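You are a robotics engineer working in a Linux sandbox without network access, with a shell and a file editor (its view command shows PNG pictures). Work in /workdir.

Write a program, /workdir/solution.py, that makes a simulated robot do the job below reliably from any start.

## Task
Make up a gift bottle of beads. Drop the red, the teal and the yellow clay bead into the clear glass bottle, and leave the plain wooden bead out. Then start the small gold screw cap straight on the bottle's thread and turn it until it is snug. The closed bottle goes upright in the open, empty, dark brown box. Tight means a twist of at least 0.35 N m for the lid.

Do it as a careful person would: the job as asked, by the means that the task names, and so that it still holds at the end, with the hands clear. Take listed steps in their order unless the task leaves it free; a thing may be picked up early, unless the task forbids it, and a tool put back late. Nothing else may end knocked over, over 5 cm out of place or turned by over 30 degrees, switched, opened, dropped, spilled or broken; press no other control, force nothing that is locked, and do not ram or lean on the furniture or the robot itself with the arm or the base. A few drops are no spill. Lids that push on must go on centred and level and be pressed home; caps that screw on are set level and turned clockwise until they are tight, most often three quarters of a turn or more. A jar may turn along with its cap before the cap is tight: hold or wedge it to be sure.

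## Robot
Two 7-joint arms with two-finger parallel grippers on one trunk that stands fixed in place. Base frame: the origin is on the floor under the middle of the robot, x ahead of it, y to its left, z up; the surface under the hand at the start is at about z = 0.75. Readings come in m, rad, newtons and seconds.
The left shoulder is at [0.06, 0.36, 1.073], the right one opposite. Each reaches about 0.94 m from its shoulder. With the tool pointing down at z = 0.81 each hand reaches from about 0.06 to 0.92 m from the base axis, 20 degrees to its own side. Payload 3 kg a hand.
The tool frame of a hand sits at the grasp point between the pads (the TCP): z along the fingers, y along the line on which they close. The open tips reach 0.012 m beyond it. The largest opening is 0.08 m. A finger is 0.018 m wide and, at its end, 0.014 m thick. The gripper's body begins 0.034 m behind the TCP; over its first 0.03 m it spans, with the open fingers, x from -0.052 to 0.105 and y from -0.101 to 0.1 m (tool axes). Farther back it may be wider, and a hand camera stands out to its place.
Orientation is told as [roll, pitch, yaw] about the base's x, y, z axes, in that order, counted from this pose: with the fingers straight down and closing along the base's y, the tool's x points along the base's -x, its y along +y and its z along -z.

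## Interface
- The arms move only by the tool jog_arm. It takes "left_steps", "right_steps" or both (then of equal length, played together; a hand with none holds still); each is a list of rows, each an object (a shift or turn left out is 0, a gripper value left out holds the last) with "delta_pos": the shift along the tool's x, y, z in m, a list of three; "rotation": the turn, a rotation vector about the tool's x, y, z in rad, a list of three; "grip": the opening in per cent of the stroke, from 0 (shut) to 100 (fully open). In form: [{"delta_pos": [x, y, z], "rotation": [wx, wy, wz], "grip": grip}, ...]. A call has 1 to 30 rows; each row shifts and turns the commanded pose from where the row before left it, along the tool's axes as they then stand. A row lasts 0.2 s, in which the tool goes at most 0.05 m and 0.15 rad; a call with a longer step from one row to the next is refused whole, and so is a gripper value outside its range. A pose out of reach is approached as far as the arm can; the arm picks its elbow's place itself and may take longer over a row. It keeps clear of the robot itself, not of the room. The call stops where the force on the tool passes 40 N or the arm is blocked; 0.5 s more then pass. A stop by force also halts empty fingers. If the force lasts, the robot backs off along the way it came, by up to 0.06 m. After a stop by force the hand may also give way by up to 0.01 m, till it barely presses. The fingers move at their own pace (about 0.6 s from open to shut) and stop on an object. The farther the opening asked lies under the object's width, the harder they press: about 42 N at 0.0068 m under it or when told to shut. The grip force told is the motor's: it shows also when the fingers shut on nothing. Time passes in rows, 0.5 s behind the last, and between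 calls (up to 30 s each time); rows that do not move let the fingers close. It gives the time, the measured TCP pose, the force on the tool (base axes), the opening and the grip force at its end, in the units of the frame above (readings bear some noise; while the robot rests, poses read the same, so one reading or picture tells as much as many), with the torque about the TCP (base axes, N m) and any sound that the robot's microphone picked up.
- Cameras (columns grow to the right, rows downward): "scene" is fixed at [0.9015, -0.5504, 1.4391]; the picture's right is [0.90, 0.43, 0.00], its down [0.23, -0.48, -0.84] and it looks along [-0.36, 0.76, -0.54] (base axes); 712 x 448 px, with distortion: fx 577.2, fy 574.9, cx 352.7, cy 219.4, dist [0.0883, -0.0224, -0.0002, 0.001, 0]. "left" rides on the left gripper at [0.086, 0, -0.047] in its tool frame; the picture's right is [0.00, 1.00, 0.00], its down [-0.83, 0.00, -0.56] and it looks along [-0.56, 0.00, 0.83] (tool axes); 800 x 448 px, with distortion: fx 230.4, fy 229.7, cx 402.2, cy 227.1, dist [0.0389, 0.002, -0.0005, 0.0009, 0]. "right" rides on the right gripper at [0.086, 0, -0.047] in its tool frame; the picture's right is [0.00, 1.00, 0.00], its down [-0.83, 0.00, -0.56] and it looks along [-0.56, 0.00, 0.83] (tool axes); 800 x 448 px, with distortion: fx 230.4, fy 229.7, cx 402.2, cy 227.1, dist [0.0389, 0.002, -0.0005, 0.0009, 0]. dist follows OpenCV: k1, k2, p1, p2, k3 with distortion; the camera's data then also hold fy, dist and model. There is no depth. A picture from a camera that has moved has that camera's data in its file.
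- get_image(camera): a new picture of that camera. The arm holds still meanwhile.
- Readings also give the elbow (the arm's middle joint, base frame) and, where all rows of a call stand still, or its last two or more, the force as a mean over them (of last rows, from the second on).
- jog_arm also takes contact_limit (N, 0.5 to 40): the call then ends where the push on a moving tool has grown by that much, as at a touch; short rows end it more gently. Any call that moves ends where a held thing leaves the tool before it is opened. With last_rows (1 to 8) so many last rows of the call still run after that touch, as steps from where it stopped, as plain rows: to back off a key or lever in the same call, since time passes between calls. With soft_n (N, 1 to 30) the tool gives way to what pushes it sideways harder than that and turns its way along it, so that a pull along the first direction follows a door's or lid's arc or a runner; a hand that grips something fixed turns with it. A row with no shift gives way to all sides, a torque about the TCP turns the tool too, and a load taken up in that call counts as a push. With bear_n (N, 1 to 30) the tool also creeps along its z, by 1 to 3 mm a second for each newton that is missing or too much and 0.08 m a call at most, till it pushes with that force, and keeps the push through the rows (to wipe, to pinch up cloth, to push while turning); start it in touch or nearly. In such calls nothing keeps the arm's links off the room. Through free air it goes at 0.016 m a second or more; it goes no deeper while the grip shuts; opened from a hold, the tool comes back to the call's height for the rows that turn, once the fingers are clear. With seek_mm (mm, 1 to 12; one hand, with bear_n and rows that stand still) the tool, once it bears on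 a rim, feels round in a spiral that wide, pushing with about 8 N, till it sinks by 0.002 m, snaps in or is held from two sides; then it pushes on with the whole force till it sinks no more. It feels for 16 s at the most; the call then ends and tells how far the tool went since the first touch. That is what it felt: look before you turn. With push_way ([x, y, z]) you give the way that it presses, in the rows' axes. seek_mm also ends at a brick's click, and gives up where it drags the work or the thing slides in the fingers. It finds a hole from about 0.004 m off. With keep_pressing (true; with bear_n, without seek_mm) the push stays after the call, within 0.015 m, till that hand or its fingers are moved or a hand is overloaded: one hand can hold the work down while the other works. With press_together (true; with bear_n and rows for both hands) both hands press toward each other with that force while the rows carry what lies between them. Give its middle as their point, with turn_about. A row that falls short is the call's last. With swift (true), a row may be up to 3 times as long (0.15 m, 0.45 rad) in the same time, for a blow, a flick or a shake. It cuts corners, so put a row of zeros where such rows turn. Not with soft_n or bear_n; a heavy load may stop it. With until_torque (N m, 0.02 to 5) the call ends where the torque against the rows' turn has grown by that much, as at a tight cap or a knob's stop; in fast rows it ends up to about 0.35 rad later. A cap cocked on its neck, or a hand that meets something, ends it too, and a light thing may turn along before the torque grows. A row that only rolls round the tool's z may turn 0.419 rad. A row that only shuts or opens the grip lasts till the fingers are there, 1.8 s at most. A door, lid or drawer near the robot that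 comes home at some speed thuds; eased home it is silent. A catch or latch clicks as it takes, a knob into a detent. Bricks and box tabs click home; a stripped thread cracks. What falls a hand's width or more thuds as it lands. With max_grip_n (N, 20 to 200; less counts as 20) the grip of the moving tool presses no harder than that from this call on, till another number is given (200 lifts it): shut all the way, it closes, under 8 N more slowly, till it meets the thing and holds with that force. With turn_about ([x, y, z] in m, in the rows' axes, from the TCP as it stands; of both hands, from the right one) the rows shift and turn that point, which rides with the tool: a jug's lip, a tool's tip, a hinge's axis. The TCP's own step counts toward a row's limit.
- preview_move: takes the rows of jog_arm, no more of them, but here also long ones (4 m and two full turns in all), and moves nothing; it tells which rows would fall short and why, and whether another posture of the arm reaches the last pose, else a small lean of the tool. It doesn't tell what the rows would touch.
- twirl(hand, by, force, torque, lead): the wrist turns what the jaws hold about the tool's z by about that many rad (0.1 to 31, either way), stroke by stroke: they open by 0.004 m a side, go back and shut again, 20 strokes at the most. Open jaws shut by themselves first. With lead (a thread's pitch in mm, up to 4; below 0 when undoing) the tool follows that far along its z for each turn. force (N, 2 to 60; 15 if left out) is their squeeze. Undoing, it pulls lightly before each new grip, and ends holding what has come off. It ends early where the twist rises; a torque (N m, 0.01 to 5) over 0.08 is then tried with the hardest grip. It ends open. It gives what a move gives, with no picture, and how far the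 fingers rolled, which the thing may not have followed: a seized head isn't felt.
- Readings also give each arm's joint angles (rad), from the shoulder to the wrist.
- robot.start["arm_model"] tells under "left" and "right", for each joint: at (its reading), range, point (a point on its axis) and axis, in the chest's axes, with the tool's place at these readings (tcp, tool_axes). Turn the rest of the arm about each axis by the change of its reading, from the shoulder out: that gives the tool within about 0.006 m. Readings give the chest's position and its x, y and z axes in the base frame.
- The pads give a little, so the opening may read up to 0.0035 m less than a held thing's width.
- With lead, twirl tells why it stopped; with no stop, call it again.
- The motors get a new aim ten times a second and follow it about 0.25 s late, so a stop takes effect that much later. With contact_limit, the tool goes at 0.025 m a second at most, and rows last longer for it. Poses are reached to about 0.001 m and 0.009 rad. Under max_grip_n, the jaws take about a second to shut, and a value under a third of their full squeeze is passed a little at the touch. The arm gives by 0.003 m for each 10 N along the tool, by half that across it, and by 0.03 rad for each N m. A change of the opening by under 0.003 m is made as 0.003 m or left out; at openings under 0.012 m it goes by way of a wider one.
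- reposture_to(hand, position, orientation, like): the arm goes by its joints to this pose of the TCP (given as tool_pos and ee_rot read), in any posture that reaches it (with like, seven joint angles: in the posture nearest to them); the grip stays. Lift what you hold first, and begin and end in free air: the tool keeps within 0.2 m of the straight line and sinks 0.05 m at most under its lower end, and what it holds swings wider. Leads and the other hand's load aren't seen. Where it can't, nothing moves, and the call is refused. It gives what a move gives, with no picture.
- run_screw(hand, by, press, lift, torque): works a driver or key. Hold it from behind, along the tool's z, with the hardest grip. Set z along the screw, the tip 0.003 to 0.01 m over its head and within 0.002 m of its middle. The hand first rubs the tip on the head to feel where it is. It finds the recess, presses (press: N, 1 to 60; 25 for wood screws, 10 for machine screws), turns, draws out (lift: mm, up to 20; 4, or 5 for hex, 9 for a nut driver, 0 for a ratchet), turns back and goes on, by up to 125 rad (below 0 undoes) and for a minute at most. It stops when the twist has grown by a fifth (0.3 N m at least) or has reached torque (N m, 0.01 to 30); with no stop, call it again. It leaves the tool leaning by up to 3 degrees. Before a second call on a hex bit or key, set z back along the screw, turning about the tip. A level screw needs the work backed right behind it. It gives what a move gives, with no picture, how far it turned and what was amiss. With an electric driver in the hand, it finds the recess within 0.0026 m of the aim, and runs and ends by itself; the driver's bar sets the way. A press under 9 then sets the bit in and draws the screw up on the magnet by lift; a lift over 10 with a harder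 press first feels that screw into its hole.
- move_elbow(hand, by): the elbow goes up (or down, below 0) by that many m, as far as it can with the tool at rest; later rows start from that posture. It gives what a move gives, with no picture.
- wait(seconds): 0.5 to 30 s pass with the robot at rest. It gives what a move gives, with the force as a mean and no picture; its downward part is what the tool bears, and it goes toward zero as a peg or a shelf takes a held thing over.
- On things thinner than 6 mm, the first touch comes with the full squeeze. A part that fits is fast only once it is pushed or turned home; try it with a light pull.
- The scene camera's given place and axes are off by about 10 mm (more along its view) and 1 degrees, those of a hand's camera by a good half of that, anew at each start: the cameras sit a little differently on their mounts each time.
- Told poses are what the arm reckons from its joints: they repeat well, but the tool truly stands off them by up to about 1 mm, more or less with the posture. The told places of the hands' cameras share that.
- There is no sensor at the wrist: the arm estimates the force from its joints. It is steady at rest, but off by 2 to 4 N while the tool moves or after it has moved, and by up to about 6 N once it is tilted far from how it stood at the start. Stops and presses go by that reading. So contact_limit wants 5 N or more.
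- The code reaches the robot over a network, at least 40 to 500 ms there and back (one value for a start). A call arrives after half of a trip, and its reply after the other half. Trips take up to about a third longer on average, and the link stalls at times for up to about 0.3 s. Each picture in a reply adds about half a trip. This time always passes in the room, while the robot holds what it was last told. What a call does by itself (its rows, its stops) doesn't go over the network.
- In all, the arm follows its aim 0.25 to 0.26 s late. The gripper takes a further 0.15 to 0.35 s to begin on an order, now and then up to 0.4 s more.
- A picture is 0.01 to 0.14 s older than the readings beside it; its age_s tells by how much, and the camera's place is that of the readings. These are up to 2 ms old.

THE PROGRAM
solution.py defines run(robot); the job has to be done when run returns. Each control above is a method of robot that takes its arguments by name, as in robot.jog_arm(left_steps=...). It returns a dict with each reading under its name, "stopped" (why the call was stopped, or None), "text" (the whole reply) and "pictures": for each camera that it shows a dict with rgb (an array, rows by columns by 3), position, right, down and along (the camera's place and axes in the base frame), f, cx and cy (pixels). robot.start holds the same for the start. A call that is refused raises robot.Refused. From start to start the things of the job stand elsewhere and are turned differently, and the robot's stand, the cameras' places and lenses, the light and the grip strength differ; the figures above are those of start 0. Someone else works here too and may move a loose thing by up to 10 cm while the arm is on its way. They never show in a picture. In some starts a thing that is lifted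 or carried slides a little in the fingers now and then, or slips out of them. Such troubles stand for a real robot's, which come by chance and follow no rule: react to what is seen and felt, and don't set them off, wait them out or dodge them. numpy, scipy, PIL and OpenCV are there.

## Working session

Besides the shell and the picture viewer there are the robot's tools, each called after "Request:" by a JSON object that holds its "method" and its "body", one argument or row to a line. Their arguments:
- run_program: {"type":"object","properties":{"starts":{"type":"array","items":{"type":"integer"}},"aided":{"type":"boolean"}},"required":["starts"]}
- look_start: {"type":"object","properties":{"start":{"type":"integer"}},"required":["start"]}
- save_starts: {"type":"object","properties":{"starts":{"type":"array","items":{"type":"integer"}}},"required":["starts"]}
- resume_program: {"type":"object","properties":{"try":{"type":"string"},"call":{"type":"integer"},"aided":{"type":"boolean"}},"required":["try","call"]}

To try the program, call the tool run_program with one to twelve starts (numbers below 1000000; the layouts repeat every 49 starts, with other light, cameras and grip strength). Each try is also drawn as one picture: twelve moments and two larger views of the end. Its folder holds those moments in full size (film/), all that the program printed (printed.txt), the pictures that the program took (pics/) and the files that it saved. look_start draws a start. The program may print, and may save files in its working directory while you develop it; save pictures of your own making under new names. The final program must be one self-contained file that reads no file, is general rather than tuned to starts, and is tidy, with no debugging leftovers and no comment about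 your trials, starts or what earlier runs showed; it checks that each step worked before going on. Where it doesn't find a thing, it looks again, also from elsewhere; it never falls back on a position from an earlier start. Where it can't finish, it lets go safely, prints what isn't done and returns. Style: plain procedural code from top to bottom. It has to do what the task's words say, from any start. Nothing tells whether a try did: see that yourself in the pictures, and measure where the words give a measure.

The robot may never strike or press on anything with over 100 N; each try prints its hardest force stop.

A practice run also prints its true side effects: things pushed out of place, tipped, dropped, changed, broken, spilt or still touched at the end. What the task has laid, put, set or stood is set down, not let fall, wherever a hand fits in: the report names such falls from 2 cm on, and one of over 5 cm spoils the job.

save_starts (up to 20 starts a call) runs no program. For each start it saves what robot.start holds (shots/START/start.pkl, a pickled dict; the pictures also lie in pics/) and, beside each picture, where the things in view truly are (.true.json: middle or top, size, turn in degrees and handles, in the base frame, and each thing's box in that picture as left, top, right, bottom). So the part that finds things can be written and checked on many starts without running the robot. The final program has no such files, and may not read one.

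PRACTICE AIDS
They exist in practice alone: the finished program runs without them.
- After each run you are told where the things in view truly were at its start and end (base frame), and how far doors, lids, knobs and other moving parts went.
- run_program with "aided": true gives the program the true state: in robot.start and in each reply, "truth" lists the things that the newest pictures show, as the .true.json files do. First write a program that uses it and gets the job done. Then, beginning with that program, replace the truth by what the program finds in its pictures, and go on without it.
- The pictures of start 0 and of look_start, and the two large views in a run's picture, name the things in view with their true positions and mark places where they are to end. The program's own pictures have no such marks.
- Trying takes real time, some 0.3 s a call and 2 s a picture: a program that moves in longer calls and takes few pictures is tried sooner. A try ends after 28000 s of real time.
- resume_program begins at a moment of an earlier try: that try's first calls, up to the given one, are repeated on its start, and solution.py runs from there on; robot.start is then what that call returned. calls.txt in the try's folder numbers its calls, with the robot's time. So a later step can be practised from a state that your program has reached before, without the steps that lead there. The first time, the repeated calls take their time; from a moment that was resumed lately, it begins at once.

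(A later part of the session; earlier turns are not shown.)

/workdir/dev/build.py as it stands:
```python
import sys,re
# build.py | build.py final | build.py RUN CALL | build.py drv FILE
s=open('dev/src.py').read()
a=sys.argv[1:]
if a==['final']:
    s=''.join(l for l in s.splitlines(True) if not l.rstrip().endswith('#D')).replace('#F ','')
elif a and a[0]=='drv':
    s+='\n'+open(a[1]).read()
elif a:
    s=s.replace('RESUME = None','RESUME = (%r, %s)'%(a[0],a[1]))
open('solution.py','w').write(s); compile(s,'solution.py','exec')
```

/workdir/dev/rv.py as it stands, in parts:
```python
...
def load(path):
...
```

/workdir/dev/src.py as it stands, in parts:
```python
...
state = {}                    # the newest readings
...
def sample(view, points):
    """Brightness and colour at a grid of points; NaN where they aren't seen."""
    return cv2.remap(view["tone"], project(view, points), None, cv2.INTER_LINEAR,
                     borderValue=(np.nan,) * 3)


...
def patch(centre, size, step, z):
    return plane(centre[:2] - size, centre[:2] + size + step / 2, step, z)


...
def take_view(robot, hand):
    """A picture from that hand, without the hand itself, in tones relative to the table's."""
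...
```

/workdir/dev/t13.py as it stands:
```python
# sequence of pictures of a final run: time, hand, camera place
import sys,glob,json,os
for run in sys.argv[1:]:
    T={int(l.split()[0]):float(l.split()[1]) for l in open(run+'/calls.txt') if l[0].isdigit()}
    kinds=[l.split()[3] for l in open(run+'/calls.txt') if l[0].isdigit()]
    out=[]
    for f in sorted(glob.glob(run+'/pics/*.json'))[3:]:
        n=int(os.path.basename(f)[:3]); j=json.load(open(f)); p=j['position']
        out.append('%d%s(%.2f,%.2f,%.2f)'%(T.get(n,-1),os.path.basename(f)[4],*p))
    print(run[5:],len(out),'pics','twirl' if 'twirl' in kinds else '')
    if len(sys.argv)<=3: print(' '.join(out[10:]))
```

Request:
{"method": "run_program", "body": {
  "starts": [433,434,435,436,437,438,439,440,441,442,443,444]
}}

```text
start 433: the program ran to its end; ended at 566 s after 341 calls; force stops 0; side effects: none; picture: runs/059_start433/film.png
truly, at the start (base frame, m): clay bead middle [0.597, -0.147, 0.758], turned 161.0 degrees; gift bottle middle [0.708, -0.357, 0.814], turned -132.0 degrees; clay bead middle [0.709, -0.223, 0.758], turned -155.0 degrees; clay bead middle [0.615, -0.294, 0.758], turned -163.0 degrees; kraft gift box inside top [0.644, 0.094, 0.752], turned -88.0 degrees; kraft gift box middle [0.644, 0.094, 0.765], turned -88.0 degrees; lid middle [0.67, 0.0, 0.758], turned 0.0 degrees; wood bead middle [0.59, -0.38, 0.758], turned 0.0 degrees
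truly, at the end (base frame, m): clay bead middle [0.589, -0.131, 0.762], turned 139.0 degrees; gift bottle middle [0.593, -0.146, 0.814], turned -137.0 degrees; clay bead middle [0.604, -0.152, 0.764], turned -161.0 degrees; clay bead middle [0.575, -0.147, 0.764], turned 107.0 degrees; kraft gift box inside top [0.644, 0.095, 0.752], turned -88.0 degrees; wood bead middle [0.59, -0.38, 0.758], turned 0.0 degrees
truly, parts that move: paint shaker power switch turns from -7 (shut) to 7 (open) degrees: -7 at the start, -7 to -7 on the way, -7 at the end; roller embosser plate slides from 0 (shut) to 250 (open) mm: 0 at the start, 0 to 0 on the way, 0 at the end; roller embosser folder turns from 0 (shut) to 110 (open) degrees: -0 at the start, -0 to -0 on the way, -0 at the end; glue gun trigger slides from 0 (shut) to 14 (open) mm: -0 at the start, -0 to -0 on the way, -0 at the end
stopped, because the cap is nowhere to be seen; not done: cap on tight, bottle into the box

start 434: the program ran to its end; ended at 405 s after 283 calls; force stops 0; side effects: none; picture: runs/059_start434/film.png
truly, at the start (base frame, m): clay bead middle [0.611, 0.088, 0.758], turned -139.0 degrees; gift bottle middle [0.607, -0.256, 0.814], turned -133.0 degrees; clay bead middle [0.583, -0.061, 0.758], turned 9.0 degrees; clay bead middle [0.708, -0.467, 0.758], turned -128.0 degrees; kraft gift box inside top [0.587, 0.188, 0.752], turned 88.0 degrees; kraft gift box middle [0.587, 0.188, 0.765], turned 88.0 degrees; wood bead middle [0.59, -0.38, 0.758], turned 0.0 degrees; lid middle [0.67, 0.0, 0.758], turned 0.0 degrees; wooden plaque middle [0.815, 0.115, 0.756], turned -90.0 degrees
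truly, at the end (base frame, m): clay bead middle [0.572, 0.183, 0.764], turned -92.0 degrees; gift bottle middle [0.588, 0.188, 0.816], turned -133.0 degrees; clay bead middle [0.599, 0.19, 0.766], turned 87.0 degrees; clay bead middle [0.578, 0.202, 0.766], turned -147.0 degrees; kraft gift box inside top [0.587, 0.188, 0.752], turned 88.0 degrees; lid middle [0.588, 0.188, 0.875], turned 81.0 degrees; wood bead middle [0.59, -0.38, 0.758], turned 0.0 degrees; kraft gift box middle [0.587, 0.188, 0.765], turned 88.0 degrees
truly, parts that move: paint shaker power switch turns from -7 (shut) to 7 (open) degrees: -7 at the start, -7 to -7 on the way, -7 at the end; roller embosser folder turns from 0 (shut) to 110 (open) degrees: -0 at the start, -0 to -0 on the way, -0 at the end; roller embosser plate slides from 0 (shut) to 250 (open) mm: 0 at the start, 0 to 0 on the way, 0 at the end; roller embosser roller bearing slides from 0 (shut) to 5 (open) mm: -0 at the start, -0 to -0 on the way, -0 at the end; roller embosser roller turns from 0 (shut) to 360 (open) degrees: -0 at the start, -0 to -0 on the way, -0 at the end
done

start 435: the program ran to its end; ended at 438 s after 223 calls; force stops 0; side effects: none; picture: runs/059_start435/film.png
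truly, at the start (base frame, m): clay bead middle [0.758, -0.141, 0.758], turned 91.0 degrees; gift bottle middle [0.582, 0.043, 0.814], turned -113.0 degrees; clay bead middle [0.557, -0.053, 0.758], turned -109.0 degrees; clay bead middle [0.72, -0.07, 0.758], turned -76.0 degrees; kraft gift box inside top [0.788, 0.306, 0.752], turned -62.0 degrees; wood bead middle [0.59, -0.33, 0.758], turned 0.0 degrees; kraft gift box middle [0.788, 0.306, 0.765], turned -62.0 degrees; lid middle [0.67, 0.05, 0.758], turned 0.0 degrees; wooden plaque middle [0.815, 0.165, 0.756], turned -90.0 degrees; separated paint bottle middle [0.895, 0.2, 0.8], turned -90.0 degrees; filled resin mould middle [0.82, 0.42, 0.758], turned -90.0 degrees; badge back middle [0.82, -0.16, 0.753], turned -90.0 degrees; plain card middle [0.85, -0.27, 0.75], turned -90.0 degrees; separated paint bottle middle [0.94, 0.25, 0.8], turned -90.0 degrees; gift tag middle [0.83, -0.395, 0.751], turned -90.0 degrees
truly, at the end (base frame, m): clay bead middle [0.779, 0.298, 0.764], turned 83.0 degrees; gift bottle middle [0.787, 0.307, 0.816], turned -115.0 degrees; clay bead middle [0.803, 0.298, 0.766], turned 63.0 degrees; clay bead middle [0.79, 0.295, 0.779], turned -163.0 degrees; kraft gift box inside top [0.788, 0.306, 0.752], turned -62.0 degrees; wood bead middle [0.59, -0.33, 0.758], turned 0.0 degrees; lid middle [0.787, 0.307, 0.875], turned 70.0 degrees
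truly, parts that move: glue gun trigger slides from 0 (shut) to 14 (open) mm: -0 at the start, -0 to -0 on the way, -0 at the end; resin lamp start button slides from 0 (shut) to 2 (open) mm: -0 at the start, -0 to -0 on the way, -0 at the end; paint shaker power switch turns from -7 (shut) to 7 (open) degrees: -7 at the start, -7 to -7 on the way, -7 at the end
done

start 436: the program ran to its end; ended at 417 s after 253 calls; force stops 0; side effects: none; picture: runs/059_start436/film.png
truly, at the start (base frame, m): clay bead middle [0.702, 0.044, 0.758], turned -56.0 degrees; gift bottle middle [0.554, 0.125, 0.814], turned -84.0 degrees; clay bead middle [0.602, -0.378, 0.758], turned 106.0 degrees; clay bead middle [0.673, -0.425, 0.758], turned -126.0 degrees; kraft gift box inside top [0.725, 0.452, 0.752], turned 64.0 degrees; lid middle [0.67, 0.1, 0.758], turned 0.0 degrees; wood bead middle [0.59, -0.28, 0.758], turned 0.0 degrees
truly, at the end (base frame, m): clay bead middle [0.712, 0.463, 0.764], turned -36.0 degrees; gift bottle middle [0.725, 0.451, 0.816], turned -84.0 degrees; clay bead middle [0.712, 0.442, 0.766], turned 32.0 degrees; clay bead middle [0.738, 0.44, 0.764], turned 13.0 degrees; kraft gift box inside top [0.725, 0.452, 0.752], turned 64.0 degrees; lid middle [0.725, 0.451, 0.875], turned 86.0 degrees; wood bead middle [0.59, -0.28, 0.758], turned 0.0 degrees; kraft gift box middle [0.725, 0.452, 0.765], turned 64.0 degrees
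truly, parts that move: glue gun trigger slides from 0 (shut) to 14 (open) mm: -0 at the start, -0 to -0 on the way, -0 at the end; glue gun base power switch turns from -7 (shut) to 7 (open) degrees: -7 at the start, -7 to -7 on the way, -7 at the end; roller embosser folder turns from 0 (shut) to 110 (open) degrees: -0 at the start, -0 to -0 on the way, -0 at the end; roller embosser plate slides from 0 (shut) to 250 (open) mm: 0 at the start, 0 to 0 on the way, 0 at the end; roller embosser roller bearing slides from 0 (shut) to 5 (open) mm: -0 at the start, -0 to -0 on the way, -0 at the end; roller embosser roller turns from 0 (shut) to 360 (open) degrees: -0 at the start, -0 to -0 on the way, -0 at the end; resin lamp start button slides from 0 (shut) to 2 (open) mm: -0 at the start, -0 to -0 on the way, -0 at the end; resin lamp power switch turns from -7 (shut) to 7 (open) degrees: -7 at the start, -7 to -7 on the way, -7 at the end
done

start 437: the program ran to its end; ended at 372 s after 235 calls; force stops 0; side effects: none; picture: runs/059_start437/film.png
truly, at the start (base frame, m): clay bead middle [0.583, -0.109, 0.758], turned 126.0 degrees; gift bottle middle [0.725, -0.22, 0.814], turned -83.0 degrees; clay bead middle [0.617, -0.289, 0.758], turned 135.0 degrees; clay bead middle [0.527, -0.106, 0.758], turned -168.0 degrees; kraft gift box inside top [0.647, 0.2, 0.752], turned 3.0 degrees; kraft gift box middle [0.647, 0.2, 0.765], turned 3.0 degrees; lid middle [0.67, 0.05, 0.758], turned 0.0 degrees; wooden plaque middle [0.815, 0.165, 0.756], turned -90.0 degrees; separated paint bottle middle [0.895, 0.2, 0.8], turned -90.0 degrees; separated paint bottle middle [0.94, 0.25, 0.8], turned -90.0 degrees; wood bead middle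 [0.59, -0.33, 0.758], turned 0.0 degrees; filled resin mould middle [0.82, 0.42, 0.758], turned -90.0 degrees; wooden rosette middle [0.91, 0.04, 0.754], turned -90.0 degrees
truly, at the end (base frame, m): clay bead middle [0.654, 0.214, 0.764], turned 124.0 degrees; gift bottle middle [0.646, 0.197, 0.816], turned -84.0 degrees; clay bead middle [0.63, 0.204, 0.764], turned -85.0 degrees; clay bead middle [0.657, 0.185, 0.764], turned 9.0 degrees; kraft gift box inside top [0.647, 0.2, 0.752], turned 3.0 degrees; lid middle [0.646, 0.197, 0.875], turned -163.0 degrees; wood bead middle [0.59, -0.33, 0.758], turned 0.0 degrees; kraft gift box middle [0.647, 0.2, 0.765], turned 3.0 degrees
truly, parts that move: glue gun trigger slides from 0 (shut) to 14 (open) mm: -0 at the start, -0 to -0 on the way, -0 at the end
done

start 438: the program ran to its end; ended at 370 s after 245 calls; force stops 0; side effects: none; picture: runs/059_start438/film.png
truly, at the start (base frame, m): clay bead middle [0.742, 0.115, 0.758], turned 65.0 degrees; gift bottle middle [0.709, -0.214, 0.814], turned -132.0 degrees; clay bead middle [0.818, -0.3, 0.758], turned 40.0 degrees; clay bead middle [0.821, -0.024, 0.758], turned 123.0 degrees; kraft gift box inside top [0.599, 0.19, 0.752], turned 73.0 degrees; wood bead middle [0.64, -0.33, 0.758], turned 0.0 degrees
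truly, at the end (base frame, m): clay bead middle [0.613, 0.205, 0.764], turned 74.0 degrees; gift bottle middle [0.6, 0.192, 0.816], turned -129.0 degrees; clay bead middle [0.581, 0.194, 0.766], turned -93.0 degrees; clay bead middle [0.603, 0.187, 0.764], turned 116.0 degrees; kraft gift box inside top [0.599, 0.19, 0.752], turned 73.0 degrees; lid middle [0.6, 0.192, 0.875], turned 79.0 degrees; wood bead middle [0.64, -0.33, 0.758], turned 0.0 degrees; kraft gift box middle [0.599, 0.19, 0.765], turned 73.0 degrees
truly, parts that move: roller embosser plate slides from 0 (shut) to 250 (open) mm: 0 at the start, 0 to 0 on the way, 0 at the end
done

start 439: the program ran to its end; ended at 323 s after 203 calls; force stops 0; side effects: none; picture: runs/059_start439/film.png
truly, at the start (base frame, m): clay bead middle [0.817, -0.066, 0.758], turned 93.0 degrees; gift bottle middle [0.704, -0.14, 0.814], turned 14.0 degrees; clay bead middle [0.639, -0.399, 0.758], turned 104.0 degrees; clay bead middle [0.7, -0.338, 0.758], turned -16.0 degrees; kraft gift box inside top [0.643, 0.371, 0.752], turned -25.0 degrees; lid middle [0.72, 0.05, 0.758], turned 0.0 degrees; kraft gift box middle [0.643, 0.371, 0.765], turned -25.0 degrees; wood bead middle [0.64, -0.33, 0.758], turned 0.0 degrees
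truly, at the end (base frame, m): clay bead middle [0.631, 0.372, 0.764], turned 146.0 degrees; gift bottle middle [0.642, 0.369, 0.816], turned 13.0 degrees; clay bead middle [0.638, 0.352, 0.766], turned -131.0 degrees; clay bead middle [0.645, 0.389, 0.766], turned -167.0 degrees; kraft gift box inside top [0.643, 0.371, 0.752], turned -25.0 degrees; lid middle [0.642, 0.37, 0.875], turned 85.0 degrees; kraft gift box middle [0.643, 0.371, 0.765], turned -25.0 degrees; wood bead middle [0.64, -0.33, 0.758], turned 0.0 degrees
truly, parts that move: glue gun base power switch turns from -7 (shut) to 7 (open) degrees: -7 at the start, -7 to -7 on the way, -7 at the end; roller embosser folder turns from 0 (shut) to 110 (open) degrees: -0 at the start, -0 to -0 on the way, -0 at the end; roller embosser plate slides from 0 (shut) to 250 (open) mm: 0 at the start, 0 to 0 on the way, 0 at the end
done

start 440: the program ran to its end; ended at 355 s after 217 calls; force stops 0; side effects: none; picture: runs/059_start440/film.png
truly, at the start (base frame, m): clay bead middle [0.73, -0.146, 0.758], turned -149.0 degrees; gift bottle middle [0.646, -0.271, 0.814], turned 47.0 degrees; clay bead middle [0.569, -0.345, 0.758], turned -131.0 degrees; clay bead middle [0.608, -0.179, 0.758], turned 64.0 degrees; kraft gift box inside top [0.588, 0.244, 0.752], turned 79.0 degrees; wood bead middle [0.59, -0.38, 0.758], turned 0.0 degrees; lid middle [0.67, 0.0, 0.758], turned 0.0 degrees; kraft gift box middle [0.588, 0.244, 0.765], turned 79.0 degrees; wooden plaque middle [0.815, 0.115, 0.756], turned -90.0 degrees; separated paint bottle middle [0.895, 0.15, 0.8], turned -90.0 degrees
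truly, at the end (base frame, m): clay bead middle [0.601, 0.243, 0.764], turned 145.0 degrees; gift bottle middle [0.589, 0.246, 0.816], turned 44.0 degrees; clay bead middle [0.589, 0.264, 0.766], turned 101.0 degrees; clay bead middle [0.573, 0.243, 0.764], turned -78.0 degrees; kraft gift box inside top [0.588, 0.244, 0.752], turned 79.0 degrees; lid middle [0.589, 0.246, 0.875], turned -71.0 degrees; wood bead middle [0.59, -0.38, 0.758], turned 0.0 degrees; kraft gift box middle [0.588, 0.244, 0.765], turned 79.0 degrees
truly, parts that move: paint shaker power switch turns from -7 (shut) to 7 (open) degrees: -7 at the start, -7 to -7 on the way, -7 at the end
done

start 441: the program ran to its end; ended at 355 s after 225 calls; force stops 0; side effects: none; picture: runs/059_start441/film.png
truly, at the start (base frame, m): clay bead middle [0.732, 0.126, 0.758], turned -141.0 degrees; gift bottle middle [0.837, 0.016, 0.814], turned 98.0 degrees; clay bead middle [0.616, -0.017, 0.758], turned -131.0 degrees; clay bead middle [0.659, -0.024, 0.758], turned -32.0 degrees; kraft gift box inside top [0.619, 0.176, 0.752], turned 91.0 degrees; wood bead middle [0.59, -0.33, 0.758], turned 0.0 degrees; badge back middle [0.82, -0.16, 0.753], turned -90.0 degrees; badge front middle [0.82, -0.08, 0.754], turned -90.0 degrees; lid middle [0.67, 0.05, 0.758], turned 0.0 degrees; plain card middle [0.85, -0.27, 0.75], turned -90.0 degrees; badge back middle [0.88, -0.16, 0.753], turned -90.0 degrees; kraft gift box middle [0.619, 0.176, 0.765], turned 91.0 degrees
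truly, at the end (base frame, m): clay bead middle [0.633, 0.184, 0.764], turned -130.0 degrees; gift bottle middle [0.621, 0.177, 0.816], turned 97.0 degrees; clay bead middle [0.618, 0.162, 0.766], turned 33.0 degrees; clay bead middle [0.614, 0.193, 0.764], turned 36.0 degrees; kraft gift box inside top [0.619, 0.176, 0.752], turned 91.0 degrees; lid middle [0.621, 0.177, 0.875], turned 74.0 degrees; wood bead middle [0.59, -0.33, 0.758], turned 0.0 degrees; kraft gift box middle [0.619, 0.176, 0.765], turned 91.0 degrees
truly, parts that move: glue gun trigger slides from 0 (shut) to 14 (open) mm: -0 at the start, -0 to -0 on the way, -0 at the end; glue gun base power switch turns from -7 (shut) to 7 (open) degrees: -7 at the start, -7 to -7 on the way, -7 at the end
done

start 442: the program ran to its end; ended at 390 s after 244 calls; force stops 0; side effects: none; picture: runs/059_start442/film.png
truly, at the start (base frame, m): clay bead middle [0.553, 0.1, 0.758], turned 76.0 degrees; gift bottle middle [0.68, 0.023, 0.814], turned -16.0 degrees; clay bead middle [0.764, -0.168, 0.758], turned 128.0 degrees; clay bead middle [0.766, -0.403, 0.758], turned -2.0 degrees; kraft gift box inside top [0.633, 0.401, 0.752], turned 98.0 degrees; wood bead middle [0.59, -0.28, 0.758], turned 0.0 degrees; lid middle [0.67, 0.1, 0.758], turned 0.0 degrees; kraft gift box middle [0.633, 0.401, 0.765], turned 98.0 degrees; badge back middle [0.82, -0.11, 0.753], turned -90.0 degrees; plain card middle [0.85, -0.22, 0.75], turned -90.0 degrees
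truly, at the end (base frame, m): clay bead middle [0.635, 0.387, 0.764], turned 90.0 degrees; gift bottle middle [0.634, 0.4, 0.816], turned -16.0 degrees; clay bead middle [0.628, 0.417, 0.766], turned 124.0 degrees; clay bead middle [0.649, 0.402, 0.766], turned 111.0 degrees; kraft gift box inside top [0.633, 0.401, 0.752], turned 98.0 degrees; lid middle [0.634, 0.4, 0.875], turned 161.0 degrees; kraft gift box middle [0.633, 0.401, 0.765], turned 98.0 degrees; wood bead middle [0.59, -0.28, 0.758], turned 0.0 degrees
truly, parts that move: roller embosser folder turns from 0 (shut) to 110 (open) degrees: -0 at the start, -0 to -0 on the way, -0 at the end; roller embosser plate slides from 0 (shut) to 250 (open) mm: 0 at the start, 0 to 0 on the way, 0 at the end; roller embosser roller bearing slides from 0 (shut) to 5 (open) mm: -0 at the start, -0 to -0 on the way, -0 at the end; roller embosser roller turns from 0 (shut) to 360 (open) degrees: -0 at the start, -0 to -0 on the way, -0 at the end; resin lamp start button slides from 0 (shut) to 2 (open) mm: -0 at the start, -0 to -0 on the way, -0 at the end
done

start 443: the program ran to its end; ended at 359 s after 227 calls; force stops 0; side effects: none; picture: runs/059_start443/film.png
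truly, at the start (base frame, m): clay bead middle [0.615, 0.094, 0.758], turned 103.0 degrees; gift bottle middle [0.667, -0.119, 0.814], turned 89.0 degrees; clay bead middle [0.612, -0.326, 0.758], turned -175.0 degrees; clay bead middle [0.778, -0.078, 0.758], turned 99.0 degrees; kraft gift box inside top [0.71, 0.248, 0.752], turned -62.0 degrees; wood bead middle [0.64, -0.38, 0.758], turned 0.0 degrees; kraft gift box middle [0.71, 0.248, 0.765], turned -62.0 degrees
truly, at the end (base frame, m): clay bead middle [0.697, 0.254, 0.764], turned 109.0 degrees; gift bottle middle [0.711, 0.248, 0.816], turned 83.0 degrees; clay bead middle [0.707, 0.231, 0.766], turned -6.0 degrees; clay bead middle [0.717, 0.26, 0.764], turned 12.0 degrees; kraft gift box inside top [0.71, 0.248, 0.752], turned -61.0 degrees; lid middle [0.711, 0.248, 0.875], turned 166.0 degrees; wood bead middle [0.64, -0.38, 0.758], turned 0.0 degrees
truly, parts that move: resin lamp start button slides from 0 (shut) to 2 (open) mm: -0 at the start, -0 to -0 on the way, -0 at the end
done

start 444: the program ran to its end; ended at 347 s after 214 calls; force stops 0; side effects: none; picture: runs/059_start444/film.png
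truly, at the start (base frame, m): clay bead middle [0.604, -0.156, 0.758], turned -33.0 degrees; gift bottle middle [0.624, -0.056, 0.814], turned -56.0 degrees; clay bead middle [0.565, -0.164, 0.758], turned 167.0 degrees; clay bead middle [0.68, -0.149, 0.758], turned 39.0 degrees; kraft gift box inside top [0.617, 0.254, 0.752], turned 121.0 degrees; wood bead middle [0.59, -0.33, 0.758], turned 0.0 degrees; kraft gift box middle [0.617, 0.254, 0.765], turned 121.0 degrees; lid middle [0.67, 0.05, 0.758], turned 0.0 degrees
truly, at the end (base frame, m): clay bead middle [0.624, 0.244, 0.764], turned 169.0 degrees; gift bottle middle [0.617, 0.256, 0.816], turned -57.0 degrees; clay bead middle [0.6, 0.252, 0.766], turned -180.0 degrees; clay bead middle [0.619, 0.264, 0.764], turned -86.0 degrees; kraft gift box inside top [0.617, 0.254, 0.752], turned 121.0 degrees; lid middle [0.617, 0.256, 0.875], turned -113.0 degrees; wood bead middle [0.59, -0.33, 0.758], turned 0.0 degrees; kraft gift box middle [0.617, 0.254, 0.765], turned 121.0 degrees
truly, parts that move: glue gun trigger slides from 0 (shut) to 14 (open) mm: -0 at the start, -0 to -0 on the way, -0 at the end
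done
```

View /workdir/runs/059_start433/film.png

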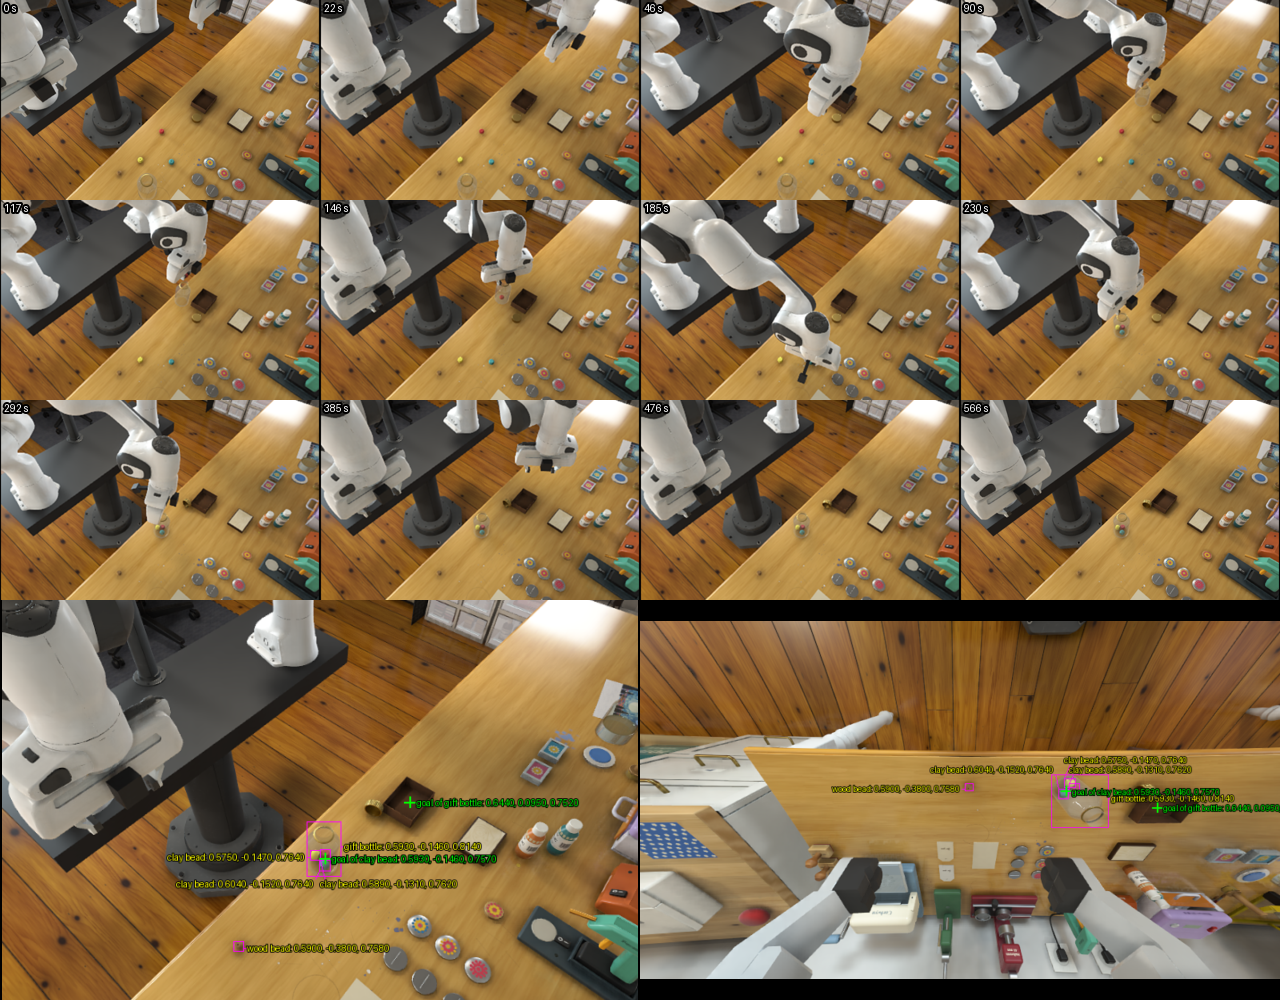

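```bash
cd /workdir; python - <<'E'
import re
s=open('dev/t13.py').read()
s=s.replace("""    for f in sorted(glob.glob(run+'/pics/*.json'))[3:]:
        n=int(os.path.basename(f)[:3]);""","""    G=[int(l.split()[0]) for l in open(run+'/calls.txt') if l[0].isdigit() and 'get_image' in l]
    for n,f in zip(G,sorted(glob.glob(run+'/pics/*.json'))[3:]):
        pass;""").replace("'%d%s(%.2f,%.2f,%.2f)'%(T.get(n,-1),os.path.basename(f)[4],*p)","'%ds#%d/%s(%.2f,%.2f,%.2f)'%(T.get(n,-1),n,os.path.basename(f)[:5],*p)")
open('dev/t13.py','w').write(s)
E
python dev/t13.py runs/059_start433; python dev/t13.py runs/058* runs/059* | tr '\n' ' '
```

```text
059_start433 73 pics 
67s#42/051_r(0.62,-0.36,0.98) 97s#57/071_r(0.48,0.03,0.98) 103s#62/077_r(0.51,-0.18,0.98) 118s#68/085_r(0.47,0.04,0.98) 123s#73/091_r(0.47,0.04,0.94) 126s#76/094_r(0.47,0.04,0.98) 138s#82/102_l(0.49,0.08,0.98) 161s#95/117_l(0.52,-0.10,0.98) 172s#101/124_r(0.73,-0.31,0.98) 192s#111/136_r(0.50,-0.14,0.98) 197s#115/141_r(0.50,-0.14,0.94) 201s#119/145_r(0.50,-0.14,0.98) 204s#121/147_r(0.57,-0.37,0.98) 222s#130/158_r(0.50,-0.15,0.98) 225s#132/160_r(0.51,-0.14,0.94) 231s#138/167_r(0.50,-0.14,0.98) 235s#142/171_r(0.51,-0.18,0.98) 247s#149/179_l(0.73,0.06,0.98) 294s#171/204_r(0.51,-0.18,0.98) 307s#178/211_l(0.73,0.06,0.98) 310s#181/215_l(0.73,0.06,1.06) 313s#185/219_l(0.79,0.11,1.06) 317s#189/223_l(0.69,0.02,1.06) 326s#194/229_l(0.47,0.32,1.11) 328s#196/231_l(0.55,0.15,1.03) 332s#198/233_l(0.57,0.17,1.03) 336s#202/237_l(0.51,-0.00,1.11) 341s#206/241_l(0.61,0.14,1.11) 352s#214/250_r(0.47,-0.32,1.11) 357s#218/254_r(0.54,-0.15,1.03) 360s#220/256_r(0.57,-0.17,1.03) 364s#223/260_r(0.51,0.00,1.11) 366s#225/262_r(0.61,-0.14,1.11) 378s#230/267_l(0.52,0.32,1.11) 381s#233/270_l(0.60,0.15,1.03) 385s#235/273_l(0.62,0.17,1.03) 388s#237/275_l(0.56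,0.00,1.11) 392s#241/279_l(0.66,0.14,1.11) 399s#246/284_r(0.52,-0.32,1.11) 402s#248/286_r(0.60,-0.15,1.03) 406s#251/290_r(0.61,-0.17,1.03) 410s#254/293_r(0.56,-0.00,1.11) 416s#258/297_r(0.66,-0.14,1.11) 456s#272/313_l(0.47,0.32,1.11) 462s#276/317_l(0.55,0.15,1.03) 468s#280/321_l(0.57,0.17,1.03) 471s#283/324_l(0.51,0.00,1.11) 473s#285/326_l(0.61,0.14,1.11) 479s#289/331_r(0.47,-0.32,1.11) 483s#293/335_r(0.54,-0.15,1.03) 488s#296/338_r(0.57,-0.17,1.03) 491s#299/341_r(0.51,-0.00,1.11) 495s#303/345_r(0.61,-0.14,1.11) 509s#308/351_l(0.52,0.32,1.11) 512s#310/353_l(0.60,0.15,1.03) 517s#313/356_l(0.62,0.17,1.03) 521s#317/360_l(0.56,0.00,1.11) 525s#321/364_l(0.66,0.14,1.11) 535s#327/371_r(0.52,-0.32,1.11) 537s#329/373_r(0.60,-0.15,1.03) 542s#332/376_r(0.61,-0.17,1.03) 545s#334/378_r(0.56,-0.00,1.11) 547s#336/380_r(0.66,-0.14,1.11)
058_start372 33 pics  058_start373 33 pics  058_start374 33 pics  058_start375 33 pics  058_start376 34 pics  058_start377 37 pics  058_start378 33 pics  058_start379 40 pics  058_start380 31 pics  058_start381 33 pics  058_start382 31 pics  058_start383 37 pics  059_start433 73 pics  059_start434 33 pics  059_start435 35 pics  059_start436 35 pics  059_start437 35 pics  059_start438 33 pics  059_start439 33 pics  059_start440 33 pics  059_start441 33 pics  059_start442 37 pics  059_start443 33 pics  059_start444 33 pics  
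```

```bash
cd /workdir; sed -n 335,359p dev/src.py; sed -n 403,453p dev/src.py; sed -n 478,508p dev/src.py; python - <<'E'
import cv2,json,numpy as np,glob
P=np.array([0.6,0.035,0.769])
tiles=[]
for n in (204,211,215,219,223,229,231,233,237,241,254,256,260,262):
    f=glob.glob('runs/059_start433/pics/%d_*.png'%n)[0]; j=json.load(open(f[:-3]+'json')); im=cv2.imread(f)
    A=np.array([j['right'],j['down'],j['along']]); s=A@(P-j['position']); u,v=s[:2]/s[2]; g=1+j['dist'][0]*(u*u+v*v)
    c=(u*g*j['f']+j['cx'],v*g*j['f']+j['cy'])
    t=cv2.resize(cv2.getRectSubPix(im,(80,80),(float(c[0]),float(c[1]))),(180,180),interpolation=cv2.INTER_CUBIC); cv2.putText(t,str(n),(3,14),0,.5,(255,255,255)); tiles.append(t)
cv2.imwrite('dev/v433.png',np.vstack([np.hstack(tiles[:7]),np.hstack(tiles[7:])]))
E
```

```text
def hollow_match(view, grid, count):
    return np.mean([np.tanh(contrast(view, grid + 0.017 * way, 0.0017 * way)[..., 0] / 0.2)
                    for way in spokes(count)], 0)


def find_upturned_cap(view, low, high):
    """A bright rim round a dark gold hollow."""
    grid = plane(low, high, 0.0015, TABLE + 0.0155)
    gold = ring_mean(likeness(sample(view, grid), DARK_GOLD), 0, 0.021, 0.0015)
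    point, _ = peak(view, grid, gold * hollow_match(view, grid, 16))
    grid = patch(point, 0.002, 0.00025, point[2])
    point, score = peak(view, grid, hollow_match(view, grid, 48))
    return np.r_[point, 0], score


def cap_match(view, grid, count, width):
    """The cap's top is less red than its own wall and the table."""
    score = 0
    for way in spokes(count):
        step = contrast(view, grid + 0.0195 * way, width * way)
        score = (score + 0.6 * np.tanh(step[..., 1] / 0.04)
                 + 0.4 * np.tanh(np.hypot(step[..., 0], step[..., 2]) / 0.15))
    return score / count


def fit_outline(view, match, point, yaw, stages):
    for size, step, turn, count, width in stages:
        grid = patch(point, size, step, point[2])
        fits = [(*peak(view, grid, match(view, grid, angle, width)), angle)
                for angle in yaw + np.linspace(-turn, turn, count)]
        point, score, yaw = max(fits, key=lambda fit: fit[1])
    return np.r_[point, yaw], score


def find_box(view, low, high):
    grid = plane(low, high, 0.003, TABLE + 0.029)
    tone = sample(view, grid)
    dark = likeness(tone, BROWN) * (tone[..., 0] < -0.25)
    point, share = peak(view, grid, ring_mean(dark, 0, 0.036, 0.003))
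    found, score = fit_outline(view, box_match, point, 0, [
        (0.027, 0.003, np.pi / 2, 19, 0.005), (0.005, 0.0005, 0.12, 9, 0.003),
        (0.0015, 0.00025, 0.03, 7, 0.0025)])
    return found, share * score


def glass_match(view, grid, yaw, width):
    """The outline of a bottle that lies with its foot toward yaw is bluer within than without."""
    foot, side = np.r_[heading(yaw), 0], np.r_[heading(yaw + np.pi / 2), 0]
    ray = view["eye"] - grid.mean((0, 1))
    wider = np.hypot(1, ray @ side / ray[2])
    score = 0
    for along, across, angle in ((0.064, 0.008, 0), (0.064, 0.024, 0), (0.05, 0.033, 1.57),
                                 (0.015, 0.033, 1.57), (-0.018, 0.033, 1.57),
                                 (-0.031, 0.029, 2.2), (-0.04, 0.022, 2.2)):
        for axes in (np.array([foot, side]), np.array([foot, -side])):
            points = grid + [along, across * wider] @ axes
            step = contrast(view, points, width * heading(angle) @ axes)
            score = score - np.tanh(step[..., 2] / 0.15)
    return score / 14


def find_fallen_bottle(view, low, high):
    """Tries the bottle's outline on the three best patches of glass colour."""
    grid = plane(low, high, 0.003, TABLE + 0.033)
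    tone = sample(view, grid)
    glass = likeness(tone, GLASS) * (tone[..., 0] > -0.5) * (room_at(grid) > 0)
    glass, fits = ring_mean(glass, 0, 0.028, 0.003), []
    for _ in range(3):
        point, share = peak(view, grid, glass)
        glass[np.linalg.norm(grid - point, axis=2) < 0.08] = 0
        found, score = fit_outline(view, glass_match, point, 0, [
            (0.036, 0.003, np.pi, 37, 0.007), (0.006, 0.001, 0.12, 9, 0.004)])
        fits.append((found, min(2 * share, 1) * score))
    return max(fits, key=lambda fit: fit[1])


def survey_views(robot, hand, shift=0.0):
    park(robot, other(hand))
    open_to(robot, hand, 0.08)
    for x, y, z, yaw in SURVEY:
        if travel(robot, hand, np.array([x + shift, y * SIDE[hand], z, yaw * SIDE[hand], 0])):
            yield take_view(robot, hand)


def agreeing(views, name):
    """The largest group of sightings at one place, each as (view, ray in the camera, find)."""
    sightings = [(view, *find(view, name)) for view in views]
    sightings = [one for one in sightings if one[2] > SURE[name]]
    groups = [[one for one in sightings if np.linalg.norm(one[1][:2] - found[:2]) < 0.03]
              for _, found, _ in sightings]
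    group = max(groups, key=lambda group: sum(one[2] for one in group), default=[])
    return [(view, (found[:3] - view["eye"]) @ view["axes"], found) for view, found, _ in group]


def landing(view, ray, found):
    """Where a sighting's ray meets the thing's height, and the weight that this deserves."""
    way = view["axes"] @ ray
    length = np.linalg.norm(way)
    point = view["eye"] + way * (found[2] - view["eye"][2]) / way[2]
    return point[:2], (way[2] / length) ** 2 / (0.002 * length)


def position(track):
    points, weights = map(np.array, zip(*[landing(*one) for one in track]))
    return np.r_[np.average(points, 0, weights ** 2), track[weights.argmax()][2][3]]
```

View /workdir/dev/v433.png

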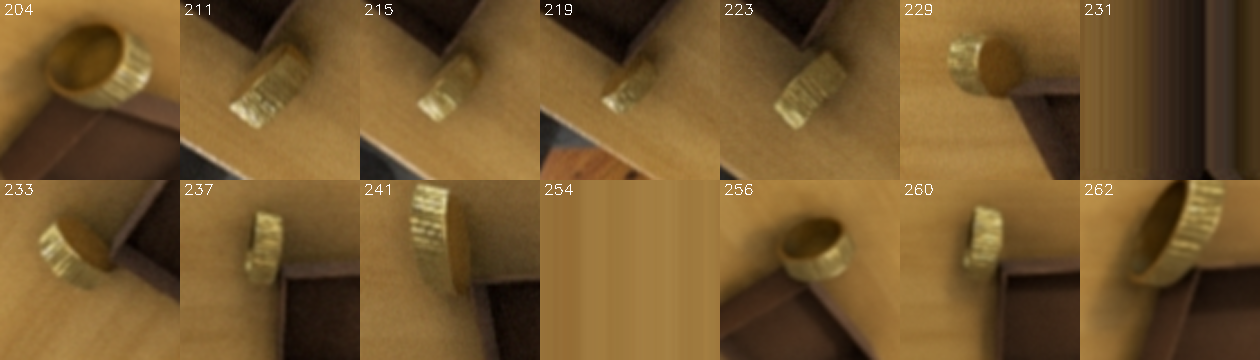

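```bash
cd /workdir; sed -n 526,545p dev/src.py; cat dev/lv.py | head -30; python dev/build.py; cat > dev/off.py <<'E'
# offline views from a run's pictures
import sys,json,glob,os,numpy as np,importlib.util,cv2,warnings
from scipy.spatial.transform import Rotation
warnings.filterwarnings('ignore')
sp=importlib.util.spec_from_file_location('S','/workdir/solution.py');S=importlib.util.module_from_spec(sp);sp.loader.exec_module(S)
class Fake:
    def __init__(s,f): s.f=f
    def get_image(s,camera):
        j=json.load(open(s.f[:-3]+'json')); j['rgb']=cv2.imread(s.f)[...,::-1]
        return {'pictures':{camera:j}}
def view(f,gap=0.08):
    hand='left' if 'left' in os.path.basename(f) else 'right'
    j=json.load(open(f[:-3]+'json')); A=np.array([j['right'],j['down'],j['along']]).T
    C=np.array([[0,1,0],[-.829,0,-.559],[-.559,0,.829]]).T; T=Rotation.from_matrix(A@C.T).as_matrix()
    S.state.update({hand+'_tool_pos':np.array(j['position'])-T@[.086,0,-.047],hand+'_ee_rot':Rotation.from_matrix(T@S.DOWN).as_euler('xyz'),hand+'_finger_gap':gap,'time_s':0,'call':0})
    return S.take_view(Fake(f),hand)
E
python - <<'E'
import sys; sys.path.insert(0,'dev')
from off import *
tiles=[]
for n in (204,211,223,229,233,237,241,256,260,262):
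    v=view(glob.glob('runs/059_start433/pics/%d_*.png'%n)[0])
    t=np.nan_to_num(S.sample(v,S.patch(np.array([.6,.035]),.04,.0007,.78)))
    tiles.append(np.vstack([np.clip(128+t[...,k]*g,0,255) for k,g in((0,130),(1,600),(2,250))]))
cv2.imwrite('dev/v433.png',np.hstack(tiles).astype('u1'))
E
```

```text
def map_table(views):
    """Finds the table's front edge and whatever lies on it besides the things of the job."""
    grid = plane(ZONE[0] - 0.06, ZONE[1] + 0.06, CELL, TABLE + 0.006)
    layers = []
    for view in views:
        if "bottle" in place:
            blank_bottle(view, place["bottle"][:2], TABLE)
        layers.append(np.where(steepness(view, grid)[..., None] > 0.5, sample(view, grid), np.nan))
    tone = np.nanmedian(layers, 0)
    floor = np.nanmedian(tone[:80, :, 1], 1) > 0.1
    table["edge"] = grid[np.flatnonzero(floor).max(initial=0), 0, 0]
    tone = np.nan_to_num(tone).astype(np.float32)
    tone[grid[..., 0] < table["edge"] + 0.012] = 0
    ground = (cv2.medianBlur(np.clip(128 + 100 * tone, 0, 255).astype(np.uint8), 61) - 128.0) / 100
    change = cv2.GaussianBlur(tone, (0, 0), 1) - ground
    busy = np.linalg.norm(change / [0.4, 0.07, 0.08], axis=2) > 1.3
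    for name in place:
        busy &= distance_to(name, grid) > (0.02 if name in ("box", "cap") else 0.01)
    busy = cv2.morphologyEx(busy.astype(np.uint8), cv2.MORPH_OPEN, np.ones((5, 5), np.uint8))
    table["room"] = cv2.distanceTransform(1 - busy, cv2.DIST_L2, 5) * CELL
import pickle,sys,numpy as np,cv2
# lv.py run  t0 t1 | i i i
L=pickle.load(open(sys.argv[1]+'/log.pkl','rb'))
idx=[int(np.argmin([abs(l['t']-float(a)) for l in L])) for a in sys.argv[2:]]
ims=[]
for i in idx:
    im=L[i]['lens']['rgb'][...,::-1].copy(); cv2.putText(im,'%s %.0f %s'%(L[i]['hand'],L[i]['t'],np.round(L[i]['pose'],2)),(5,20),0,0.6,(0,0,255),2); ims.append(im)
if len(ims)%2: ims.append(ims[0]*0)
cv2.imwrite('dev/m.png',np.vstack([np.hstack(ims[i:i+2]) for i in range(0,len(ims),2)]))
```

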